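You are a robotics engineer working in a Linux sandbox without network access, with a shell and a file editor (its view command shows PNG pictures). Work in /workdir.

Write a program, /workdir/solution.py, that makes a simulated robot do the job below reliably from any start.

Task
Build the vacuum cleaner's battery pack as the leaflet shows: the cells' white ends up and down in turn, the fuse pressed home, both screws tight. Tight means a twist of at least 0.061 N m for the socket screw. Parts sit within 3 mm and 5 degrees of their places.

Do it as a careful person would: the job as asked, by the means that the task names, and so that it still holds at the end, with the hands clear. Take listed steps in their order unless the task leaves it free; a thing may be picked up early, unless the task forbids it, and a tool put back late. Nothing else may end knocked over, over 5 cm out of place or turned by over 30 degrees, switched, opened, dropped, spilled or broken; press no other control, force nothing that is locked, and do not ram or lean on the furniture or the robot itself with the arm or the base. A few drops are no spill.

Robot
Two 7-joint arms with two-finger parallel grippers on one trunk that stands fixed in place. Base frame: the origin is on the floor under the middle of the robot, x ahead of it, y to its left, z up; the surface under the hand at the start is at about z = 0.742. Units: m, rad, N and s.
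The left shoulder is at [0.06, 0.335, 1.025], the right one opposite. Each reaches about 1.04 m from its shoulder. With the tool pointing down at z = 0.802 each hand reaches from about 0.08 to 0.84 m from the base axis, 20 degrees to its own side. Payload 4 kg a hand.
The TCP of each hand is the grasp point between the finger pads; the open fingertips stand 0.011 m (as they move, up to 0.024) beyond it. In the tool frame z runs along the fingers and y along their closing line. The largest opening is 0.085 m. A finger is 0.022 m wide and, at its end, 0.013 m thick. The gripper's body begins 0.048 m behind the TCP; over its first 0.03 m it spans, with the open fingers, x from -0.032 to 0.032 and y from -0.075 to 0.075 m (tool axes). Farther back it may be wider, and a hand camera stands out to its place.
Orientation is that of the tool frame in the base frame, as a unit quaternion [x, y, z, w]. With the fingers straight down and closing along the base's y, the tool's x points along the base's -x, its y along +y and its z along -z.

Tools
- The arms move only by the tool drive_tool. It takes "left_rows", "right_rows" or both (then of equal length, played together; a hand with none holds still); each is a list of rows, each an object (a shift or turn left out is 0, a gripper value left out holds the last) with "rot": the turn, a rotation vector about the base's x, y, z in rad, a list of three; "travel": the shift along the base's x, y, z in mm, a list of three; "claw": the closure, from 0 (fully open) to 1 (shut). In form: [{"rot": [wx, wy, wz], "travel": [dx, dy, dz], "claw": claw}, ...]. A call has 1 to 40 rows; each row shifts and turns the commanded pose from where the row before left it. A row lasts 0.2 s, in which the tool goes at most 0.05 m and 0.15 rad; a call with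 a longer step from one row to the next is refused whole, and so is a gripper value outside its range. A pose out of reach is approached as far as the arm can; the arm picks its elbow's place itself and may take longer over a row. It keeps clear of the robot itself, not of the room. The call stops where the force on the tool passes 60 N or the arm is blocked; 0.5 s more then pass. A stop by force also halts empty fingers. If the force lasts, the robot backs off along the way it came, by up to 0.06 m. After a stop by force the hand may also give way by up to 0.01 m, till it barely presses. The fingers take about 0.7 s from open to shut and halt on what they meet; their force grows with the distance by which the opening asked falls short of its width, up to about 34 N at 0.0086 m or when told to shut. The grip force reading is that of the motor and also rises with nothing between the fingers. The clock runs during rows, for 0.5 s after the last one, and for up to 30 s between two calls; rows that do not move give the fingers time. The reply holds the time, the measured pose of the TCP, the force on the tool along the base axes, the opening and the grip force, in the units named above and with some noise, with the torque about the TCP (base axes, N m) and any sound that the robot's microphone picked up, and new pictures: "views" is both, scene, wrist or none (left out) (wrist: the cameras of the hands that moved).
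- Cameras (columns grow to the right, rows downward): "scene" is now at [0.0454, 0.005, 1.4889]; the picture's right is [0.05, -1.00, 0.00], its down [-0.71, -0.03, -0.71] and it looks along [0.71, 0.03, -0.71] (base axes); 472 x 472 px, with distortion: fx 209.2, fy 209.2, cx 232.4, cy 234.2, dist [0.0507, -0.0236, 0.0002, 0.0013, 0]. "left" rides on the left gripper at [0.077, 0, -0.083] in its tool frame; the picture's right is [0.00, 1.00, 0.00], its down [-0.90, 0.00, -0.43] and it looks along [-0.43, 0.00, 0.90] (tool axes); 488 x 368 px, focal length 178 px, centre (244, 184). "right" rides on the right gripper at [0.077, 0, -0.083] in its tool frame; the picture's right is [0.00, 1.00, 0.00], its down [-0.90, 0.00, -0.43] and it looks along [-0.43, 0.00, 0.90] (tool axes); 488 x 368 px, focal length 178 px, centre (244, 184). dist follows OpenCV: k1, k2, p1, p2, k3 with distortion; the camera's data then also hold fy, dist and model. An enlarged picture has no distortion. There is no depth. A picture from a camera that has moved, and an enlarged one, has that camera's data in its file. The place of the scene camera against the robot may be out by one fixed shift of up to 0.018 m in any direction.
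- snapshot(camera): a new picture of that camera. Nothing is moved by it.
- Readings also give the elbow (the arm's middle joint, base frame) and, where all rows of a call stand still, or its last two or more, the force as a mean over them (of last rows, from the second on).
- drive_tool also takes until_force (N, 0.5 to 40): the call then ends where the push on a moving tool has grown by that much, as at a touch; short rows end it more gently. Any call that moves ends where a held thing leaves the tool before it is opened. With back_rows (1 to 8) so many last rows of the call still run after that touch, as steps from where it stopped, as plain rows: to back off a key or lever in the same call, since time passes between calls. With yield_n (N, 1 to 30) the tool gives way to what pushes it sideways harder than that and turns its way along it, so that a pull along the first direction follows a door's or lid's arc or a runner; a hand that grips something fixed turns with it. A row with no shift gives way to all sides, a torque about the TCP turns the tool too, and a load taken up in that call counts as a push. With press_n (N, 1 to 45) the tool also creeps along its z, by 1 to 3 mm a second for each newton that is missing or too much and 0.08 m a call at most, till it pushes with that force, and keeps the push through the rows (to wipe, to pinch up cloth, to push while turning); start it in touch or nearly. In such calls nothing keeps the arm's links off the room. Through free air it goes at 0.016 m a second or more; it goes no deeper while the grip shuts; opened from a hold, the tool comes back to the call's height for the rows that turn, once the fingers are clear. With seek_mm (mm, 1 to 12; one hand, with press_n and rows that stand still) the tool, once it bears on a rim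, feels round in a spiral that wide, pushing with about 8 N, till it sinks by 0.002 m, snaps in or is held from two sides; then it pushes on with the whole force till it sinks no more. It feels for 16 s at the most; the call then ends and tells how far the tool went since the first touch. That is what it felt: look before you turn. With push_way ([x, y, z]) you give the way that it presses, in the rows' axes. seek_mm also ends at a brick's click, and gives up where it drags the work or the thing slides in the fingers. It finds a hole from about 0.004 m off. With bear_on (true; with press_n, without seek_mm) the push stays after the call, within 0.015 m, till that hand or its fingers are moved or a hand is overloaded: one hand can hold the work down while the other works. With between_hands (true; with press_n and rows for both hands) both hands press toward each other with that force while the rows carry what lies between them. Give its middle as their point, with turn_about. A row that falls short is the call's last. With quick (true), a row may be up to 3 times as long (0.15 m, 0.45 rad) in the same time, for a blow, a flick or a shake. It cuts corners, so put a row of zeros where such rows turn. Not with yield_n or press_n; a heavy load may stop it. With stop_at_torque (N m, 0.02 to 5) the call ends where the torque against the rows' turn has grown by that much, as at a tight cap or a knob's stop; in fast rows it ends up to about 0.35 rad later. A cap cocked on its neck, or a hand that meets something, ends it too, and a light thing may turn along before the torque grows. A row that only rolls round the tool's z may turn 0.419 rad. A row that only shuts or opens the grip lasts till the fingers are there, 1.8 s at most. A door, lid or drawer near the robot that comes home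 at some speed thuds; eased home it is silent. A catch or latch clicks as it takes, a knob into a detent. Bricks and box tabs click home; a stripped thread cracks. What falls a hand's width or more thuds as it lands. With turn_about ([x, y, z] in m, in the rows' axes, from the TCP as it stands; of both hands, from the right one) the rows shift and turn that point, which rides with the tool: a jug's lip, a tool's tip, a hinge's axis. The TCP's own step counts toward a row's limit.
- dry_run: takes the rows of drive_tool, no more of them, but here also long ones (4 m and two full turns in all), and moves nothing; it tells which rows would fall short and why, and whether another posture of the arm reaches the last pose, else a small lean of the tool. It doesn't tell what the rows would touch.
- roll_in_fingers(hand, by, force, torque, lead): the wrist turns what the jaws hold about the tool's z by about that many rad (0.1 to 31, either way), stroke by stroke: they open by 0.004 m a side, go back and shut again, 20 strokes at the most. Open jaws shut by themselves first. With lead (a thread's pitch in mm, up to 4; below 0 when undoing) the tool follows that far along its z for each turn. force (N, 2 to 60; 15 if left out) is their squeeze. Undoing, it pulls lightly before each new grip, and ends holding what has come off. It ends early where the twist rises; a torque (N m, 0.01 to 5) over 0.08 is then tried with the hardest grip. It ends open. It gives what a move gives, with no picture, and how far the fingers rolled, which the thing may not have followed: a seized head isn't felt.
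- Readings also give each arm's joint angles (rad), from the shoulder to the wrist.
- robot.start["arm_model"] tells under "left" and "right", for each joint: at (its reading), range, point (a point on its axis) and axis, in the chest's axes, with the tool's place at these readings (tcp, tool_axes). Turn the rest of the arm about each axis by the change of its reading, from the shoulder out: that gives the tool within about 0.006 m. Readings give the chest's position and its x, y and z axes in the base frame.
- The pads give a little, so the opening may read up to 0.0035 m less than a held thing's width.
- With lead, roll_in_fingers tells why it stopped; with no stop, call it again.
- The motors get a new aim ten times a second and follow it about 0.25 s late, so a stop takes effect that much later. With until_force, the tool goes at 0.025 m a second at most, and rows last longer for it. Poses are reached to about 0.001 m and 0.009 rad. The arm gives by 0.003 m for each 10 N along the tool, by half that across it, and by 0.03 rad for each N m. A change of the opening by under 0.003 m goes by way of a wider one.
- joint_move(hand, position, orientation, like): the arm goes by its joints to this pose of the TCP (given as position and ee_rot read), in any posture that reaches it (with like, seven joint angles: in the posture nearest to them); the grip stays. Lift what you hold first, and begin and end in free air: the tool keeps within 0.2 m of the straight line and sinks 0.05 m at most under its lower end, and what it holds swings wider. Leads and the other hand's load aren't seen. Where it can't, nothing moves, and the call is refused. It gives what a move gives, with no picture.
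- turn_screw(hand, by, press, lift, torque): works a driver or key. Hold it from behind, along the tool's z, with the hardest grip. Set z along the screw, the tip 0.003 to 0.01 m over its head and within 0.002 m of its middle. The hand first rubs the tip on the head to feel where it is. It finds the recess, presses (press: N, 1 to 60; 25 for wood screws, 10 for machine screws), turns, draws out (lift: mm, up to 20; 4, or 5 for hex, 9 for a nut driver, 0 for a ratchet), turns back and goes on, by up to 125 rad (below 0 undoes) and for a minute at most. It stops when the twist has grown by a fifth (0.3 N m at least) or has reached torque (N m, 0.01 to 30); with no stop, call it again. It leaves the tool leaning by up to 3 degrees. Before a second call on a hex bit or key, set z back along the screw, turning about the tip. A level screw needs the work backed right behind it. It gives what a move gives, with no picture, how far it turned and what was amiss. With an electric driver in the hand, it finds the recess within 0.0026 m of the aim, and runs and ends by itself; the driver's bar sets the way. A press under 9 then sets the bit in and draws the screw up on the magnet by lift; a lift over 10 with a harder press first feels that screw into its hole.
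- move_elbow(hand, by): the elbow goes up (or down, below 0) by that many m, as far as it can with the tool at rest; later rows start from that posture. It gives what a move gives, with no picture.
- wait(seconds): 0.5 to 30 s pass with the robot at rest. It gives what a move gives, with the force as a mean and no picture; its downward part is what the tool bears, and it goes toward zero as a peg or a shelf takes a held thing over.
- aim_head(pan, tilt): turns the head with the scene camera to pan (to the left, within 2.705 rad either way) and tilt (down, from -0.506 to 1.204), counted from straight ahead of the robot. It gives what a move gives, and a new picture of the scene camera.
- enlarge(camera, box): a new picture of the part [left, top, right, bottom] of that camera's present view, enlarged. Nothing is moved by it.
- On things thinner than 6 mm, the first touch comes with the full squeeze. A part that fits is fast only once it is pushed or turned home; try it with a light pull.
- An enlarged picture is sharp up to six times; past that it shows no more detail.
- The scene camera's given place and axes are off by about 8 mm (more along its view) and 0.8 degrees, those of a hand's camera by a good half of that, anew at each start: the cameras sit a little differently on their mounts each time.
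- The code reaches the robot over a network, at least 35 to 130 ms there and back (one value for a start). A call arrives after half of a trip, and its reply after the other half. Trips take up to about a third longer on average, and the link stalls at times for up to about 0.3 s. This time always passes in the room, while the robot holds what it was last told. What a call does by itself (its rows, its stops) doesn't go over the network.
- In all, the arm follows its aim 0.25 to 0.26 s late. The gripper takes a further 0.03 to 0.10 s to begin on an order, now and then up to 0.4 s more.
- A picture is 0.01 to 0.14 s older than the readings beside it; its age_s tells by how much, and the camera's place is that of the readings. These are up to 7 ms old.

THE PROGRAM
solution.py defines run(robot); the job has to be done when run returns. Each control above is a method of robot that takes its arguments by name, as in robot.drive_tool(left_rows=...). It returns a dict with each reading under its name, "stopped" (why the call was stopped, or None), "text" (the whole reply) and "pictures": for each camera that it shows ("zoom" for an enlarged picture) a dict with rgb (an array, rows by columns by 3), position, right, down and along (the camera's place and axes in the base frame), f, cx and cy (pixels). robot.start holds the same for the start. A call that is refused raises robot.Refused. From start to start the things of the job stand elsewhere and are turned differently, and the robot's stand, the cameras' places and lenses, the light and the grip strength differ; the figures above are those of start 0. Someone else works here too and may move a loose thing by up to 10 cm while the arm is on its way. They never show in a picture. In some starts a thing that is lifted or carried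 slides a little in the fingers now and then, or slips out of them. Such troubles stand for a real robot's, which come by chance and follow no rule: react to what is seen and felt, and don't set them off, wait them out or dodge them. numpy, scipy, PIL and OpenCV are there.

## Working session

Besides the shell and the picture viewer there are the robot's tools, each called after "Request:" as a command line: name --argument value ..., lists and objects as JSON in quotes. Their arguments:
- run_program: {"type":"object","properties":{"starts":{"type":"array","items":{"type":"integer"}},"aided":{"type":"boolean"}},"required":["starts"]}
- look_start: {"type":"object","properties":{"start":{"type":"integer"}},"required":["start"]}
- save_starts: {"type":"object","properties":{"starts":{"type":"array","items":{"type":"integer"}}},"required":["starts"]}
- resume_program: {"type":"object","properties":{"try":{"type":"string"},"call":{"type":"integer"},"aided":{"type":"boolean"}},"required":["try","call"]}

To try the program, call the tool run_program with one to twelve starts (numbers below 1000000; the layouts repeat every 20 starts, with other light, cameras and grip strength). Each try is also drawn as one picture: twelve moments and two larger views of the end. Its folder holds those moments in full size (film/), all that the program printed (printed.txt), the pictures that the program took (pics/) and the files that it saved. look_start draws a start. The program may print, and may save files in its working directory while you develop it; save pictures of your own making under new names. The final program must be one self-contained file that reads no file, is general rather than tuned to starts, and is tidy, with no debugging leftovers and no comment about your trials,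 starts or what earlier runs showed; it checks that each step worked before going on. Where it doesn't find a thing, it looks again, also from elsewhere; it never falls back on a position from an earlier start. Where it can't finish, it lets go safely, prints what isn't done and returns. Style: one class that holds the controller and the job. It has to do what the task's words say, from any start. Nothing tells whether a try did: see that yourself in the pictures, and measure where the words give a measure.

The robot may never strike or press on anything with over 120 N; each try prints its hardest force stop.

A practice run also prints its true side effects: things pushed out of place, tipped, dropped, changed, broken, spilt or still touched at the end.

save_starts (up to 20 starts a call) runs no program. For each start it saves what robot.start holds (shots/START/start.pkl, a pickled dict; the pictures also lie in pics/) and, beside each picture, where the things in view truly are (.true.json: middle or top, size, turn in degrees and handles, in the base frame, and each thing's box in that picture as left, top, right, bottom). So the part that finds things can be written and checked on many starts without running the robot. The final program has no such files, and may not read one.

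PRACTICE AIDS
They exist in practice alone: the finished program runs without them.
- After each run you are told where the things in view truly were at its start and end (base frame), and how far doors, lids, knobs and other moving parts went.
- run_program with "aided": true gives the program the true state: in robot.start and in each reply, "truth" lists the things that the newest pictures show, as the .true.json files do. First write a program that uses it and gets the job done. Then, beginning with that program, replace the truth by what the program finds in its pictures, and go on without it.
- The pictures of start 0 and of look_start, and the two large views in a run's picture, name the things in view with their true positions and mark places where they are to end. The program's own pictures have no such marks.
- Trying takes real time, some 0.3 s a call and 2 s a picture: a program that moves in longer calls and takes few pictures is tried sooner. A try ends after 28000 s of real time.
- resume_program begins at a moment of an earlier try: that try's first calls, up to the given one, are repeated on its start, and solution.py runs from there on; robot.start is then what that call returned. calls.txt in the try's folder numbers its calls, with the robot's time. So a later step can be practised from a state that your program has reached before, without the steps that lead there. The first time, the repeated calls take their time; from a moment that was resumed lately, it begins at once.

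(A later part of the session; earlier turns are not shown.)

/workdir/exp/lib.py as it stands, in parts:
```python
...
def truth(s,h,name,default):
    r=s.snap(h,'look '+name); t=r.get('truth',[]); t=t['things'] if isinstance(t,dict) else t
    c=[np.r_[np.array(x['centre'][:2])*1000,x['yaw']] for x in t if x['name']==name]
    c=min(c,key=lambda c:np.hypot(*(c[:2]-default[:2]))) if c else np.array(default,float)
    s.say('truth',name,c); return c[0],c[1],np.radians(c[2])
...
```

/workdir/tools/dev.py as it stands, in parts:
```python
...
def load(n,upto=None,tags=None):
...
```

```bash
cd /workdir && cat exp/collect.py exp/lib.py tools/base.py tools/mock.py tools/mont.py tools/show.py
```

```text
import pickle
def run(robot):
    j=BatteryPackJob(robot); log=[]; known={}
    def note(r):
        t=r.get('truth',[]); t=t['things'] if isinstance(t,dict) else t
        for x in t:
            c=np.array(x['centre'])*1000-[0,0,742]; l=known.setdefault(x['name'],[])
            if all(norm(c-o)>15 for o in l): l.append(c)
    def pic(h,box,tag):
        r=j.send('enlarge',camera=h,box=[int(b) for b in box]); note(r); log.append((tag,h,dict(j.readings)))
    try:
        T=pickle.load(open('/workdir/tmp/truth.pkl','rb')); T=min(T.values(),key=lambda t:norm(np.subtract(t['key'],robot.start['left_position']))); note({'truth':[x for l in T['things'].values() for x in l]})
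        note(robot.start); log.append(('start','',dict(robot.start)))
        b=known['pack base'][0]-[0,7,0]
        for h in HANDS: j.untangle(h)
        for tw in (-2.25,-.75,.75,2.25):
            j.drive({h:j.route(h,j.within_reach(h,j.hand_at(h,[b[0]+50,b[1]+205*SIDE[h],250],tw*SIDE[h])@turn(y=-.26)),250) for h in HANDS})
            for h in HANDS: pic(h,CLEAR_OF_FINGERS,'survey')
        cur=None
        for name,size in (('lower cell carrier',190),('upper cell carrier',190),('protection board',170),('pack hood',260),('pack base',260),('pack fuse',70),('socket screw',70),('hex screwdriver',200),('pack cell',160)):
            for c in list(known.get(name,[]))[:2 if name=='socket screw' else 1]:
                h='left' if c[1]>b[1]-30 else 'right'
                if h!=cur:
                    o=OTHER[h]; j.move(o,*j.route(o,j.hand_at(o,[330,480*SIDE[o],280]),250)); cur=h
                P=j.hand_at(h,[c[0],c[1],max(185,c[2]*2+70)])
                for dy in(-40,40):
                    Q=j.within_reach(h,P@shift(-45,dy,0))
                    j.move(h,*j.route(h,Q,185))
                    q=carry(inv(j.pose(h)@CAMERA_MOUNT),c); uv=PICTURE_SIZE/2+FOCAL_LENGTH*q[:2]/q[2]; k=max(41,FOCAL_LENGTH*size/q[2]/2*1.2)*np.array([1,.754])
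                    uv=np.clip(uv,k,PICTURE_SIZE-k); pic(h,np.r_[uv-k,uv+k],name)
    except Exception:
        import traceback; traceback.print_exc()
    pickle.dump(log,open('log.pkl','wb'))
import numpy as np, pickle, math, time, os
from scipy.spatial.transform import Rotation as Rot
np.set_printoptions(precision=1,suppress=True,linewidth=200)
PI=math.pi
def T(x=0,y=0,z=0):
    M=np.eye(4); M[:3,3]=x,y,z; return M
def RV(v):
    M=np.eye(4); M[:3,:3]=Rot.from_rotvec(v).as_matrix(); return M
def RX(a): return RV([a,0,0])
def RY(a): return RV([0,a,0])
def RZ(a): return RV([0,0,a])
DOWN=RY(PI); inv=np.linalg.inv
TAB=742.
def tip(w): return 24-(w/2-5)**2/108
def down(x,y,z,yaw): return T(x,y,TAB+z)@RZ(yaw)@DOWN
class E:
    def __init__(s,robot):
        s.robot=robot; s.now=dict(robot.start); s.log=[]; s.n=0; s.f=open('out.txt','w')
    def say(s,*a):
        print(f'[{s.n} t={s.now["time_s"]:.0f}]',*a,file=s.f,flush=True)
    def call(s,name,tag='',**kw):
        s.n+=1
        r=getattr(s.robot,name)(**kw)
        s.now.update({k:v for k,v in r.items() if k!='pictures'})
        if r.get('pictures'): s.log.append((tag,name,dict(r)))
        if r.get('stopped'): s.say('STOP',name,r['stopped'])
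        return r
    def pose(s,h):
        M=np.eye(4); M[:3,:3]=Rot.from_quat(s.now[h+'_ee_rot']).as_matrix(); M[:3,3]=np.array(s.now[h+'_position'])*1000; return M
    def rows(s,h,path,step=45,rstep=.14):
        P=s.pose(h); rows=[]
        for Q in path:
            d=Q[:3,3]-P[:3,3]; w=Rot.from_matrix(Q[:3,:3]@P[:3,:3].T).as_rotvec()
            n=max(1,math.ceil(np.linalg.norm(d)/step),math.ceil(np.linalg.norm(w)/rstep))
            rows+=[{'travel':(d/n).tolist(),'rot':(w/n).tolist()} for _ in range(n)]; P=Q
        return rows
    def go(s,h,*path,step=45,w=None,**kw):
        rows=s.rows(h,path,step)
        if w is not None: rows[0]['claw']=min(1,max(0,1-w/85.2))
        for i in range(0,len(rows),40):
            r=s.call('drive_tool',**{h+'_rows':rows[i:i+40]},**kw)
        return r
    def both(s,L,R,step=45):
        a,b=s.rows('left',L,step),s.rows('right',R,step); n=max(len(a),len(b)); a+=[{}]*(n-len(a)); b+=[{}]*(n-len(b))
        for i in range(0,n,40): r=s.call('drive_tool',left_rows=a[i:i+40],right_rows=b[i:i+40])
        return r
    def err(s,h,Q):
        P=s.pose(h); return Q[:3,3]-P[:3,3],Rot.from_matrix(Q[:3,:3]@P[:3,:3].T).as_rotvec()
    def settle(s,h,Q,tol=.35,n=4):
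        for i in range(n):
            d,w=s.err(h,Q)
            if np.linalg.norm(d)<tol and np.linalg.norm(w)<.005: break
            s.call('drive_tool',**{h+'_rows':[{'travel':(d*.8).tolist(),'rot':(w*.8).tolist()}]})
        d,w=s.err(h,Q); s.say('settle',h,i,d,w*1000)
    def claw(s,h,w):
        r=s.call('drive_tool',**{h+'_rows':[{'claw':min(1,max(0,1-w/85.2))}]}); s.say('claw',h,w,'->',s.now[h+'_width']*1000,s.now[h+'_finger_force']); return r
    def st(s,h,tag=''):
        P=s.pose(h); s.say(tag,h,P[:3,3]-[0,0,TAB],'F',s.now[h+'_contact_force'],'M',s.now[h+'_torque'],'w',round(s.now[h+'_width']*1000,1),'q',s.now[h+'_joint angles'])
    def extra(s,r):
        keys=[k+':' for k in s.now]
        s.say('TEXT',' | '.join(l for l in r['text'].split('\n') if not any(l.startswith(k) for k in keys))[:700])
    def snap(s,cam,tag=''): return s.call('snapshot',tag,camera=cam)
    def zoom(s,cam,P,size,tag=''):
        if cam=='scene':
            p=pickle.load(open('/workdir/shots/8/start.pkl','rb'))['pictures']['scene']; d=np.array(P)/1000-p['position']; z=d@p['along']; u=p['cx']+p['f']*(d@p['right'])/z; v=p['cy']+p['f']*(d@p['down'])/z; W=H=472; k=p['f']*size/1000/z/2; kk=k
        else:
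            q=(inv(s.pose(cam))@np.r_[P,1])[:3]-[77,0,-83.3]; z=q@[-.43,0,.903]; u=244+178.5*q[1]/z; v=184+178.5*(q@[-.903,0,-.43])/z; W,H=488,368; k=178.5*size/z/2; kk=k*.754
        u=np.clip(u,k,W-k); v=np.clip(v,kk,H-kk)
        return s.call('enlarge',tag,camera=cam,box=[int(max(0,u-k)),int(max(0,v-kk)),int(min(W,u+k)),int(min(H,v+kk))])
    def save(s): pickle.dump(s.log,open('log.pkl','wb'))
def run(robot):
    e=E(robot)
    try: main(e)
    except Exception:
        import traceback; traceback.print_exc()
    e.save()
def truth(s,h,name,default):
    r=s.snap(h,'look '+name); t=r.get('truth',[]); t=t['things'] if isinstance(t,dict) else t
    c=[np.r_[np.array(x['centre'][:2])*1000,x['yaw']] for x in t if x['name']==name]
    c=min(c,key=lambda c:np.hypot(*(c[:2]-default[:2]))) if c else np.array(default,float)
    s.say('truth',name,c); return c[0],c[1],np.radians(c[2])
def tr(s,h,*names,size=200,at=None):
    r=s.zoom(h,(s.pose(h)@[0,0,25,1])[:3] if at is None else at,size,'tr'); t=r.get('truth',[]); t=t['things'] if isinstance(t,dict) else t
    for x in t:
        if x['name'] in names: s.say('   ',len(s.log)-1,x['name'],x['centre'],x['yaw'],x['tilt'],x['foot_top_z'])
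def creep(s,h,n,F=5,step=1.5):
    for i in range(n):
        s.call('drive_tool',**{h+'_rows':[{'travel':[0,0,-step]}]}); s.st(h,'creep')
        if s.now[h+'_contact_force'][2]>F: break
import numpy as np, pickle, math, time
from scipy.spatial.transform import Rotation as Rot
DOWN=np.diag([-1.,1,-1])
def rz(a): return Rot.from_rotvec([0,0,a]).as_matrix()
def ry(a): return Rot.from_rotvec([0,a,0]).as_matrix()
def rx(a): return Rot.from_rotvec([a,0,0]).as_matrix()
class B:
    def __init__(s,robot):
        s.robot=robot; s.r=robot.start; s.log=[]
    def pose(s,h): return np.array(s.r[h+'_position']),Rot.from_quat(s.r[h+'_ee_rot']).as_matrix()
    def rows(s,h,p,R,step=0.045,rstep=0.14,claw=None,n=None):
        p0,R0=s.pose(h)
        d=np.array(p)-p0; w=Rot.from_matrix((R0 if R is None else R)@R0.T).as_rotvec()
        n=n or max(1,math.ceil(np.linalg.norm(d)/step),math.ceil(np.linalg.norm(w)/rstep))
        rows=[{'travel':list(d*1000/n),'rot':list(w/n)} for i in range(n)]
        if claw is not None: rows[0]['claw']=claw
        return rows
    def move(s,h,p,R=None,step=0.045,claw=None,**kw):
        s.r=s.robot.drive_tool(**{h+'_rows':s.rows(h,p,R,step,claw=claw)},**kw)
        if s.r['stopped']: print('stopped',s.r['stopped'])
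        return s.r
    def both(s,pl,Rl,pr,Rr):
        n=max(len(s.rows('left',pl,Rl)),len(s.rows('right',pr,Rr)))
        s.r=s.robot.drive_tool(left_rows=s.rows('left',pl,Rl,n=n),right_rows=s.rows('right',pr,Rr,n=n))
        if s.r['stopped']: print('stopped',s.r['stopped'])
    def claw(s,h,c):
        s.r=s.robot.drive_tool(**{h+'_rows':[{'claw':c}]}); return s.r
    def snap(s,cam,tag=''):
        r=s.robot.snapshot(camera=cam); s.log.append((tag,cam,{k:v for k,v in r.items()})); return r
    def zoom(s,cam,box,tag=''):
        r=s.robot.enlarge(camera=cam,box=[int(b) for b in box]); s.log.append((tag,cam,{k:v for k,v in r.items()})); return r
    def save(s): pickle.dump(s.log,open('log.pkl','wb'))
def proj(pic,P):
    d=np.asarray(P)-pic['position']; z=d@pic['along']
    return np.stack([pic['cx']+pic['f']*(d@pic['right'])/z,pic['cy']+pic['f']*(d@pic['down'])/z],-1)
"""Kinematic stand-in for the robot: catches Python errors before a real try."""
import sys,pickle,numpy as np,os,copy
from scipy.spatial.transform import Rotation as Rot
class Mock:
    class Refused(Exception): pass
    def __init__(s,n):
        s.start=pickle.load(open(f'/workdir/shots/{n}/start.pkl','rb')); s.start['truth']=__import__('json').load(open(f'/workdir/shots/{n}/pics/000_scene.true.json'))['things']; s.s={k:v for k,v in s.start.items() if k not in('pictures','arm_model')}
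    def drive_tool(s,**kw):
        for h in('left','right'):
            rows=kw.get(h+'_rows')
            if rows is None: continue
            assert 1<=len(rows)<=40
            for r in rows:
                assert np.linalg.norm(r.get('travel',[0]*3))<=50.01 and np.linalg.norm(r.get('rot',[0]*3))<=.42
                s.s[h+'_position']=list(np.array(s.s[h+'_position'])+np.array(r.get('travel',[0]*3))/1000)
                s.s[h+'_ee_rot']=list((Rot.from_rotvec(r.get('rot',[0]*3))*Rot.from_quat(s.s[h+'_ee_rot'])).as_quat())
                s.s[h+'_joint angles']=list(s.s[h+'_joint angles'][:6])+[s.s[h+'_joint angles'][6]-(1 if h=='left' else -1)*r.get('rot',[0]*3)[2]]
                if 'claw' in r: s.s[h+'_width']=.0852*(1-r['claw'])
        return dict(s.s,pictures={})
    def __getattr__(s,name):
        if name in('snapshot','enlarge'): return lambda **k: dict(stopped=None,text='',pictures={'zoom':s.start['pictures'][k['camera']]})
        return lambda **k: dict(s.s,pictures={})
if __name__=='__main__':
    os.chdir('/workdir/tmp'); g={}; exec(compile(open('/workdir/solution.py').read(),'solution.py','exec'),g); g['run'](Mock(int(sys.argv[1]))); print('mock ok')
import sys, numpy as np
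from PIL import Image, ImageDraw
def mont(files,out,cols=3,scale=1.0,labels=None):
    ims=[Image.open(f).convert('RGB') if isinstance(f,str) else Image.fromarray(f) for f in files]
    ims=[i.resize((int(i.width*scale),int(i.height*scale)),Image.LANCZOS) for i in ims]
    w=max(i.width for i in ims);h=max(i.height for i in ims)
    rows=(len(ims)+cols-1)//cols
    M=Image.new('RGB',(w*cols,h*rows))
    for k,i in enumerate(ims):
        M.paste(i,((k%cols)*w,(k//cols)*h))
        l=labels[k] if labels else (files[k].split('/')[-1] if isinstance(files[k],str) else str(k))
        ImageDraw.Draw(M).text(((k%cols)*w+3,(k//cols)*h+3),l,fill=(255,255,0))
    M.save(out)
if __name__=='__main__':
    mont(sys.argv[4:],sys.argv[1],int(sys.argv[2]),float(sys.argv[3]))
import sys,pickle; sys.path.insert(0,'/workdir/tools')
from mont import mont
L=pickle.load(open(sys.argv[1]+'/log.pkl','rb'))
if len(sys.argv)<3:
    print([(i,e[0]) for i,e in enumerate(L)]); sys.exit()
ids=eval('['+sys.argv[2]+']') if sys.argv[2]!='all' else range(len(L))
cols=int(sys.argv[3]) if len(sys.argv)>3 else 3; sc=float(sys.argv[4]) if len(sys.argv)>4 else 1
mont([list(L[i][2]['pictures'].values())[0]['rgb'] for i in ids],'/workdir/tmp/a.png',cols,sc,[f'{i} {L[i][0]}' for i in ids])
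```

```bash
cd /workdir && cat exp/e2.py exp/e3.py exp/e4.py exp/e5.py tmp/t9.py; python - <<'E'
import pickle
T=pickle.load(open('tmp/truth.pkl','rb'))
print(T[8].keys())
for k,v in T[8]['things'].items(): print(k,v[0])
E
```

```text
def main(s):
    L,R='left','right'; BX,BY=495,55
    s.go(L,down(BX,BY,200,PI/2))
    s.go(L,down(BX,BY,200,PI),down(BX,BY,200,1.5*PI))
    for k,(cy,sgn,psi,pk) in enumerate([(-152,1,-PI,0),(-185,1,-PI,2),(-218,1,-PI,4),(-251,-1,-PI,1),(-284,-1,-PI,3),(-317,-1,-PI,5)]):
        if k==0: s.go(R,down(478,-152,200,-PI/2))
        s.go(R,down(478,cy,160,psi)); cx,cy,_=truth(s,R,'pack cell',[478,cy,0])
        G=down(cx-sgn*10,cy,10+tip(18),psi)
        s.go(R,T(z=20)@G,w=22); s.settle(R,T(z=20)@G,tol=.5); s.go(R,G,step=10); s.st(R,'at cell'); s.claw(R,0); s.st(R,'grip')
        C=inv(s.pose(R))@T(cx,cy,TAB+13)@RY(sgn*PI/2); C[1,3]=0   # cell z toward the end that is taken
        s.go(R,T(z=160)@G)
        H=T(480,-100,TAB+170)
        pa=psi+PI/2*sgn
        A=H@RX(PI/4)@RZ(pa)@DOWN
        Bo=RX(-PI/4)@RZ(1.5*PI)@DOWN
        B=T(*(A@C@[0,0,32.5-18+tip(18),1])[:3])@Bo
        r=s.both([T(z=30)@s.pose(L),B@T(z=-70)],[A]); s.settle(R,A,tol=1.5); s.st(R,'A'); s.st(L,'B')
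        B=T(*(s.pose(R)@C@[0,0,32.5-18+tip(18),1])[:3])@Bo
        s.go(L,B@T(z=-25),w=34); r=s.go(L,B,step=10); s.settle(L,B,tol=.5)
        if k in(0,3): s.zoom('scene',H[:3,3],300,'handover'); s.snap(L,'B view'); s.snap(R,'A view')
        s.claw(L,0); s.st(L,'both'); s.claw(R,36); s.st(L,'B only')
        s.go(R,A@T(z=-70)); s.zoom(L,(s.pose(L)@[0,0,38,1])[:3],110,'cell in B')
        if k in(0,3): s.zoom(R,(s.pose(L)@[0,0,38,1])[:3],130,'cell in B from A')
        y=BY+52.5-21*pk+[0,1.2,-2,0,0,0][k]
        P=down(BX,y,19+65-18+tip(18),1.5*PI)
        s.both([T(z=110)@P],[down(478,-200,200,-PI)]); s.go(L,T(z=12)@P); s.settle(L,T(z=12)@P,tol=.6); s.go(L,P,step=8); s.settle(L,P); s.st(L,'above')
        r=s.go(L,T(z=-20)@P,step=2,until_force=6); s.st(L,'touch')
        if s.pose(L)[2,3]>P[2,3]-5:
            r=s.call('drive_tool',left_rows=[{}],press_n=8,seek_mm=4); s.st(L,'seek'); s.say(r['text'][:400])
        s.claw(L,30); s.go(L,T(z=90)@P); s.zoom(L,[BX,BY,TAB+50],220,'cell placed')
    s.say('UPPER')
    s.go(L,down(402,28,200,1.5*PI-.4)); x,y,a=truth(s,L,'upper cell carrier',[402,28,-116])
    G=down(x,y,3+tip(25),a)
    s.go(L,T(z=25)@G,w=40); s.settle(L,T(z=25)@G,tol=.6); s.go(L,G,step=10); s.settle(L,G); s.claw(L,0); s.st(L,'grip')
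    s.go(L,T(z=140)@G); s.zoom(L,(s.pose(L)@[0,0,25,1])[:3],190,'upper in hand')
    P=down(BX,BY,76+3+tip(25),1.5*PI)
    s.go(L,T(z=65)@P,T(z=15)@P); s.settle(L,T(z=15)@P,tol=.6); s.go(L,P,step=8); s.settle(L,P); s.st(L,'above')
    r=s.go(L,T(z=-18)@P,step=2,until_force=6); s.st(L,'touch')
    r=s.call('drive_tool',left_rows=[{}],press_n=8,seek_mm=3); s.st(L,'seek'); s.say(r['text'][:400])
    s.claw(L,38); s.go(L,T(z=90)@P); s.zoom(L,[BX,BY,TAB+70],220,'upper placed')
    s.say('BOARD')
    s.go(L,down(501,288,180,PI),down(501,288,180,PI/2)); x,y,a=truth(s,L,'protection board',[501,288,96])
    G=down(x-14.7*np.cos(a),y-14.7*np.sin(a),2.6+tip(12),a)
    s.go(L,T(z=25)@G,w=24); s.settle(L,T(z=25)@G,tol=.6); s.go(L,G,step=10); s.settle(L,G); s.claw(L,0); s.st(L,'grip')
    s.go(L,T(z=140)@G); s.zoom(L,(s.pose(L)@[0,0,25,1])[:3],190,'board in hand')
    P=down(BX,BY+14.7,86+2.6+tip(12),1.5*PI)
    s.go(L,down(BX,BY+100,170,PI),T(z=55)@P,T(z=15)@P); s.settle(L,T(z=15)@P,tol=.6); s.go(L,P,step=8); s.settle(L,P); s.st(L,'above')
    r=s.go(L,T(z=-18)@P,step=2,until_force=4); s.st(L,'touch')
    s.claw(L,26); s.go(L,T(z=90)@P); s.zoom(L,[BX,BY,TAB+70],220,'board placed')
def main(s):
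    L,R='left','right'; BX,BY=495,55
    s.st(L,'start'); tr(s,L,'upper cell carrier')
    creep(s,L,12); tr(s,L,'upper cell carrier','pack cell')
    s.claw(L,38); s.go(L,T(z=90)@s.pose(L)); tr(s,L,'upper cell carrier',at=[BX,BY,TAB+70])
    s.say('BOARD')
    s.go(L,down(501,288,180,PI),down(501,288,180,PI/2)); x,y,a=truth(s,L,'protection board',[501,288,96])
    G=down(x-14.7*np.cos(a),y-14.7*np.sin(a),2.6+tip(12),a)
    s.go(L,T(z=25)@G,w=24); s.settle(L,T(z=25)@G,tol=.6); s.go(L,G,step=10); s.settle(L,G); s.claw(L,0); s.st(L,'grip')
    s.go(L,T(z=140)@G); tr(s,L,'protection board')
    P=down(BX,BY+14.7,86+2.6+tip(12),1.5*PI)
    s.go(L,down(BX,BY+100,170,PI),T(z=55)@P,T(z=15)@P); s.settle(L,T(z=15)@P,tol=.6); tr(s,L,'protection board'); s.go(L,P,step=8); s.settle(L,P); s.st(L,'above'); tr(s,L,'protection board')
    creep(s,L,12,3); tr(s,L,'protection board','upper cell carrier')
    s.claw(L,26); s.go(L,T(z=90)@P); tr(s,L,'protection board','upper cell carrier',at=[BX,BY,TAB+70])
    s.say('FUSE')
    s.go(L,down(676,189,180,PI)); x,y,a=truth(s,L,'pack fuse',[676,189,62])
    F=T(x,y,TAB+2.5)@RZ(a)@RX(PI/2)     # z toward the top, x along the length
    G=down(*(F@[0,0,-9,1])[:2],0.8+tip(19),a+PI/2)
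    s.go(L,T(z=20)@G,w=30); s.settle(L,T(z=20)@G,tol=.6); s.go(L,G,step=10); s.settle(L,G); s.st(L,'at'); s.claw(L,0); s.st(L,'grip')
    C=inv(s.pose(L))@F; C[1,3]=0; s.say(C)
    s.go(L,T(z=150)@G); tr(s,L,'pack fuse',size=60)
    H=T(480,0,TAB+200)
    A=H@RX(-PI/4)@RZ(PI/2)@DOWN
    if (A@C)[2,2]<0: A=A@RZ(PI)
    Bo=RX(PI/4)@RZ(-PI)@DOWN
    B=T(*(A@C@[0,0,9-6+tip(5),1])[:3])@Bo
    s.go(L,down(500,100,220,PI)); s.both([A],[B@T(z=-70)]); s.settle(L,A,tol=1); s.st(L,'A')
    B=T(*(s.pose(L)@C@[0,0,9-6+tip(5),1])[:3])@Bo
    s.go(R,B@T(z=-20),w=16); s.settle(R,B@T(z=-20),tol=.6); s.zoom(R,(s.pose(L)@C)[:3,3],60,'B sees'); s.go(R,B,step=8); s.settle(R,B); s.st(R,'B')
    s.zoom(R,(s.pose(L)@C)[:3,3],60,'B sees'); s.zoom(L,(s.pose(L)@C)[:3,3],60,'A sees')
    s.claw(R,0); s.st(R,'both'); s.claw(L,34); s.st(R,'B only')
    s.go(L,A@T(z=-60)); tr(s,R,'pack fuse',size=60); s.zoom(L,(s.pose(R)@[0,0,28,1])[:3],60,'A sees')
    P=down(BX,BY+14.7,87+18-6+tip(5),-PI/2)
    s.both([down(500,300,220,PI)],[down(BX,BY-30,220,-PI/2)]); s.go(R,T(z=15)@P); s.settle(R,T(z=15)@P,tol=.6); s.go(R,P,step=8); s.settle(R,P); s.st(R,'above'); tr(s,R,'pack fuse','protection board',size=80)
    creep(s,R,16,20,1.2); tr(s,R,'pack fuse','protection board',size=80)
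    s.go(R,T(z=3)@s.pose(R)); s.claw(R,18); s.go(R,T(z=60)@P); tr(s,R,'pack fuse','protection board','upper cell carrier',at=[BX,BY,TAB+80],size=150)
    s.go(R,down(BX,-200,250,-PI/2))
    s.say('HOOD')
    s.go(L,down(640,309,220,PI/2)); x,y,a=truth(s,L,'pack hood',[643,309,-81]); a+=PI
    G=down(x,y,89-22+tip(40),a)
    s.go(L,T(z=45)@G,w=58); s.settle(L,T(z=45)@G,tol=.6); s.go(L,G,step=15); s.settle(L,G); s.claw(L,0); s.st(L,'grip')
    s.go(L,T(z=125)@G); tr(s,L,'pack hood',size=260)
    P=down(BX,BY,102+89-22+tip(40),PI/2)
    s.go(L,T(z=20)@P); s.go(L,P,step=8); s.settle(L,P); s.st(L,'above'); tr(s,L,'pack hood',size=260)
    creep(s,L,26,6,4); tr(s,L,'pack hood',size=260)
    s.claw(L,58); s.go(L,T(z=20)@P); tr(s,L,'pack hood','pack base',at=[BX,BY,TAB+99],size=260)
def main(s):
    L,R='left','right'; BX,BY=495.5,55
    s.go(L,down(500,330,260,PI/2))
    for k,(sx,sy) in enumerate([(432,-76),(392,-83)]):
        s.go(R,down(sx,sy,200,-PI/2)); x,y,a=truth(s,R,'socket screw',[sx,sy,0])
        G=down(x,y,15.5+tip(8.5),-PI/2)
        s.go(R,T(z=15)@G,w=20); s.settle(R,T(z=15)@G,tol=.6); s.go(R,G,step=8); s.settle(R,G); s.claw(R,0); s.st(R,'grip')
        s.go(R,T(z=130)@G); tr(s,R,'socket screw',size=60)
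        P=down(BX,BY+(-75,75)[k],103+15.5+tip(8.5),-PI/2)
        s.go(R,T(z=25)@P); s.go(R,P,step=8); s.settle(R,P); s.st(R,'above'); tr(s,R,'socket screw','pack hood',size=60)
        creep(s,R,14,4,1.5); tr(s,R,'socket screw','pack hood',size=60)
        if k==0:
            for i in range(2):
                r=s.call('roll_in_fingers',hand=R,by=14,lead=0.8,force=15); s.say(r['text'][-500:].replace('\n',' | ')); s.st(R,'rolled'); tr(s,R,'socket screw','pack hood',size=60)
        else: s.claw(R,20)
        s.go(R,T(z=50)@P); tr(s,R,'socket screw','pack hood',at=[BX,P[1,3],TAB+105],size=60)
    s.say('DRIVER')
    s.go(R,down(682,-105,260,-PI/2),w=45); x,y,a=truth(s,R,'hex screwdriver',[682,-105,0])
    G=down(x,y,153-42+tip(25),-PI/2)
    s.go(R,T(z=60)@G); s.settle(R,T(z=60)@G,tol=.6); s.go(R,G,step=15); s.settle(R,G); s.claw(R,0); s.st(R,'grip')
    s.go(R,T(z=20)@G,step=8); s.go(R,T(z=150)@G); tr(s,R,'hex screwdriver',size=120,at=(s.pose(R)@[0,0,90,1])[:3])
    for k in(0,1):
        P=down(BX,BY+(-75,75)[k],118+5+103+tip(25),-PI/2)
        s.go(R,T(z=25)@P); s.go(R,P,step=8); s.settle(R,P); s.st(R,'above'); tr(s,R,'socket screw','hex screwdriver',size=60,at=[BX,P[1,3],TAB+118])
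        for i in range(4):
            r=s.call('turn_screw',hand=R,by=125,press=10,lift=5,torque=0.15); s.say(r['text'][-600:].replace('\n',' | '),[k for k in r if not k.startswith(('left','right'))]); s.st(R,'turned'); tr(s,R,'socket screw','hex screwdriver',size=60,at=[BX,P[1,3],TAB+108])
            if r['stopped']: break
        s.go(R,T(z=25)@P)
def get(s,h,name,at,size=150):
    r=s.zoom(h,at,size,'get '+name); t=r.get('truth',[]); t=t['things'] if isinstance(t,dict) else t
    c=[x for x in t if x['name']==name]
    if not c: return dict(centre=np.array(at)/1000,foot_top_z=[at[2]/1000]*2)
    x=min(c,key=lambda x:np.linalg.norm(np.array(x['centre'])*1000-at)); s.say('   ',len(s.log)-1,{k:v for k,v in x.items() if k not in('box','size')}); return x
def main(s):
    L,R='left','right'; BX,BY=495.5,54.7
    s.go(L,down(500,330,260,PI/2))
    for k,(sx,sy) in enumerate([(432,-76),(392,-83)]):
        s.go(R,down(sx,sy,200,-PI/2))
        G=down(sx,sy,15.5+tip(8.5),-PI/2)
        s.go(R,T(z=15)@G,w=20); s.settle(R,T(z=15)@G,tol=.6,n=2); s.go(R,G,step=8); s.settle(R,G,n=2); s.claw(R,0)
        s.go(R,T(z=130)@G)
        P=down(BX,BY+(-75,75)[k],103+15.5+tip(8.5),-PI/2)
        s.go(R,T(z=25)@P); s.go(R,P,step=8); s.settle(R,P)
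        s.go(R,T(z=-14)@P,step=2,until_force=3); s.st(R,'touch')
        if s.pose(R)[2,3]>P[2,3]-6: r=s.call('drive_tool',right_rows=[{}],press_n=4,seek_mm=3); s.st(R,'seek'); s.say(r['text'][-300:].replace('\n',' | '))
        s.claw(R,20); s.go(R,T(z=50)@P)
    s.say('DRIVER')
    s.go(R,down(682,-105,260,-PI/2),w=45)
    G=down(681.5,-104.5,153-42+tip(25),np.radians(-69))
    s.go(R,T(z=60)@G); s.settle(R,T(z=60)@G,tol=.6); s.go(R,G,step=15); s.settle(R,G); s.claw(R,0); s.st(R,'grip')
    s.go(R,T(z=20)@G,step=8); get(s,R,'hex screwdriver',(s.pose(R)@[0,0,60,1])[:3]); s.st(R,'lift'); s.go(R,T(z=150)@G); get(s,R,'hex screwdriver',(s.pose(R)@[0,0,60,1])[:3]); s.st(R,'lift')
    for k in(0,1):
        P=down(BX,BY+(-75,75)[k],290,-PI/2 if k==0 else -PI/2)
        s.go(R,P); s.settle(R,P); x=get(s,R,'hex screwdriver',(s.pose(R)@[0,0,60,1])[:3]); s.st(R,'over')
        sc=get(s,R,'socket screw',[BX,P[1,3],TAB+100])
        H=s.pose(R); c=np.array(x['centre'])*1000; g=(H@[0,0,5,1])[:3]; zt=x['foot_top_z'][0]*1000
        tp=c+(c-g)*(c[2]-zt)/(g[2]-c[2])*.5; tp[2]=zt
        tgt=np.r_[np.array(sc['centre'][:2])*1000,sc['foot_top_z'][1]*1000+5]
        Q=T(*(tgt-tp))@H; s.go(R,Q,step=10); s.settle(R,Q); s.st(R,'above'); s.zoom(R,tgt,40,'tip')
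        for i in range(3):
            r=s.call('turn_screw',hand=R,by=125 if k==0 else 10,press=10,lift=5,torque=0.12); s.say(r['text'][-600:].replace('\n',' | ')); s.st(R,'turned'); get(s,R,'socket screw',tgt,40)
            if r['stopped'] or k: break
        if k==1:
            for j in range(9):
                q7=s.now['right_joint angles'][6]; back=int((q7+2.9)/(PI/3))*PI/3
                s.go(R,T(z=6)@s.pose(R))
                if back>0: s.call('drive_tool',right_rows=[{'rot':[0,0,back/14]}]*14)
                s.go(R,T(z=-12)@s.pose(R),step=2,until_force=5); s.st(R,'in')
                r=s.call('drive_tool',right_rows=[{'rot':[0,0,-5.236/14]}]*14,press_n=8,stop_at_torque=.1); s.st(R,'stroke'); get(s,R,'socket screw',tgt,40)
                if r['stopped']: break
            if s.now['right_joint angles'][6]>1:
                s.go(R,T(z=6)@s.pose(R)); s.call('drive_tool',right_rows=[{'rot':[0,0,PI/10]}]*10); s.go(R,T(z=-12)@s.pose(R),step=2,until_force=5)
            for j in range(18):
                r=s.call('drive_tool',right_rows=[{'rot':[0,0,-.1]},{},{},{}],press_n=8); s.st(R,'tq'); s.say(r['text'].split('head pan')[1][20:200].replace('\n',' | '))
            get(s,R,'socket screw',tgt,40)
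        s.go(R,T(z=30)@s.pose(R))
exec(open('/workdir/tools/dev.py').read())
for n in eval(sys.argv[1]):
    j,V,L=mounted(n,tags=['survey','pack hood']); vs=V['survey']; j.places['jig']=j.places['base']; print('start',n); t=time.time()
    for name in ['hood','driver','board','upper carrier','lower carrier']+[f'cell {k}' for k in range(1,7)]+['fuse','screw 1','screw 2']:
        sh=kind(name); C=j.find(name,vs+V['pack hood']*(sh=='hood'))
        T=[true_pose(n,sh,k) for k in range(len(TRUTH[n]['things'][NAMES[sh]]))]
        o='';bad=[]
        for r,q,sc,P in C:
            Tk=min(T,key=lambda t:norm(t[:2,3]-P[:2,3])); d,w=step_between(Tk,P); a=np.degrees(norm(w)); 
            if sh in('hood','lower carrier'): a=min(a,180-a)
            if sh in('screw','driver'): a=0
            if sh=='board': a=abs(np.degrees(wrap(math.atan2(P[1,0],P[0,0])-math.atan2(Tk[1,0],Tk[0,0]))))
            b=norm(d[:2])>(4 if sh=='board' else 2.5) or a>4; bad.append(b)
            if len(bad)==1 or (b and sum(bad)==1): o+=f' | r={r:.2f} q={q:.2f} s={sc:.2f} d={norm(d[:2]):.1f} a={a:.0f}'+(f' z={P[2,3]:.1f} up={P[:3,2]}' if sh=='board' else '')
        alt=[c[0] for c,b in zip(C,bad) if b]
        if bad[0] or C[0][0]<.5 or (alt and alt[0]>.85*C[0][0]) or (sh=='board' and C[0][3][2,3]>1.5): print('  ','BAD' if bad[0] else '   ',name.ljust(14),o)
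        j.places[name]=C[0][3]
        if name=='driver': j.places['stand']=shift(z=-8)@j.places[name]
    print('   t',round(time.time()-t),flush=True)
dict_keys(['key', 'things'])
lower cell carrier {'name': 'lower cell carrier', 'centre': [0.393, 0.296, 0.748], 'size': [0.13, 0.025, 0.013], 'yaw': -91.0, 'tilt': 0, 'foot_top_z': [0.742, 0.755], 'box': [147, 263, 184, 274]}
pack cell {'name': 'pack cell', 'centre': [0.478, -0.152, 0.755], 'size': [0.018, 0.018, 0.065], 'yaw': -90.0, 'tilt': 90, 'foot_top_z': [0.746, 0.764], 'box': [284, 249, 290, 266]}
upper cell carrier {'name': 'upper cell carrier', 'centre': [0.402, 0.028, 0.75], 'size': [0.13, 0.025, 0.017], 'yaw': -116.0, 'tilt': 0, 'foot_top_z': [0.742, 0.759], 'box': [221, 262, 255, 285]}
protection board {'name': 'protection board', 'centre': [0.501, 0.288, 0.747], 'size': [0.112, 0.024, 0.01], 'yaw': 96.0, 'tilt': 0, 'foot_top_z': [0.742, 0.752], 'box': [161, 243, 190, 249]}
pack hood {'name': 'pack hood', 'centre': [0.643, 0.309, 0.787], 'size': [0.17, 0.04, 0.089], 'yaw': -81.0, 'tilt': 0, 'foot_top_z': [0.742, 0.831], 'box': [153, 200, 199, 223]}
pack fuse {'name': 'pack fuse', 'centre': [0.676, 0.189, 0.744], 'size': [0.019, 0.005, 0.018], 'yaw': 62.0, 'tilt': 90, 'foot_top_z': [0.742, 0.747]}
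socket screw {'name': 'socket screw', 'centre': [0.392, -0.083, 0.752], 'size': [0.008, 0.008, 0.021], 'yaw': 54.0, 'tilt': 0, 'foot_top_z': [0.742, 0.763]}
board rest {'name': 'board rest', 'centre': [0.55, 0.295, 0.748], 'size': [0.09, 0.03, 0.012], 'yaw': -90.0, 'tilt': 0, 'foot_top_z': [0.742, 0.754], 'box': [166, 231, 189, 239]}
pack base {'name': 'pack base', 'centre': [0.495, 0.062, 0.79], 'size': [0.183, 0.04, 0.097], 'yaw': -90.0, 'tilt': 0, 'foot_top_z': [0.742, 0.839], 'box': [208, 233, 255, 257]}
fuse block {'name': 'fuse block', 'centre': [0.615, 0.095, 0.747], 'size': [0.04, 0.03, 0.011], 'yaw': -90.0, 'tilt': 0, 'foot_top_z': [0.742, 0.753], 'box': [221, 223, 231, 230]}
game pad back shell {'name': 'game pad back shell', 'centre': [0.446, -0.545, 0.753], 'size': [0.156, 0.098, 0.022], 'yaw': -90.0, 'tilt': 0, 'foot_top_z': [0.742, 0.763]}
game pad board {'name': 'game pad board', 'centre': [0.56, -0.54, 0.758], 'size': [0.132, 0.046, 0.008], 'yaw': -90.0, 'tilt': 0, 'foot_top_z': [0.754, 0.762]}
game pad front shell {'name': 'game pad front shell', 'centre': [0.488, -0.765, 0.763], 'size': [0.156, 0.098, 0.022], 'yaw': -90.0, 'tilt': 0, 'foot_top_z': [0.752, 0.774]}
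hex screwdriver {'name': 'hex screwdriver', 'centre': [0.682, -0.105, 0.823], 'size': [0.025, 0.025, 0.145], 'yaw': -77.0, 'tilt': 1, 'foot_top_z': [0.75, 0.895]}
screw block {'name': 'screw block', 'centre': [0.605, -0.095, 0.748], 'size': [0.064, 0.03, 0.012], 'yaw': -90.0, 'tilt': 0, 'foot_top_z': [0.742, 0.754]}
```

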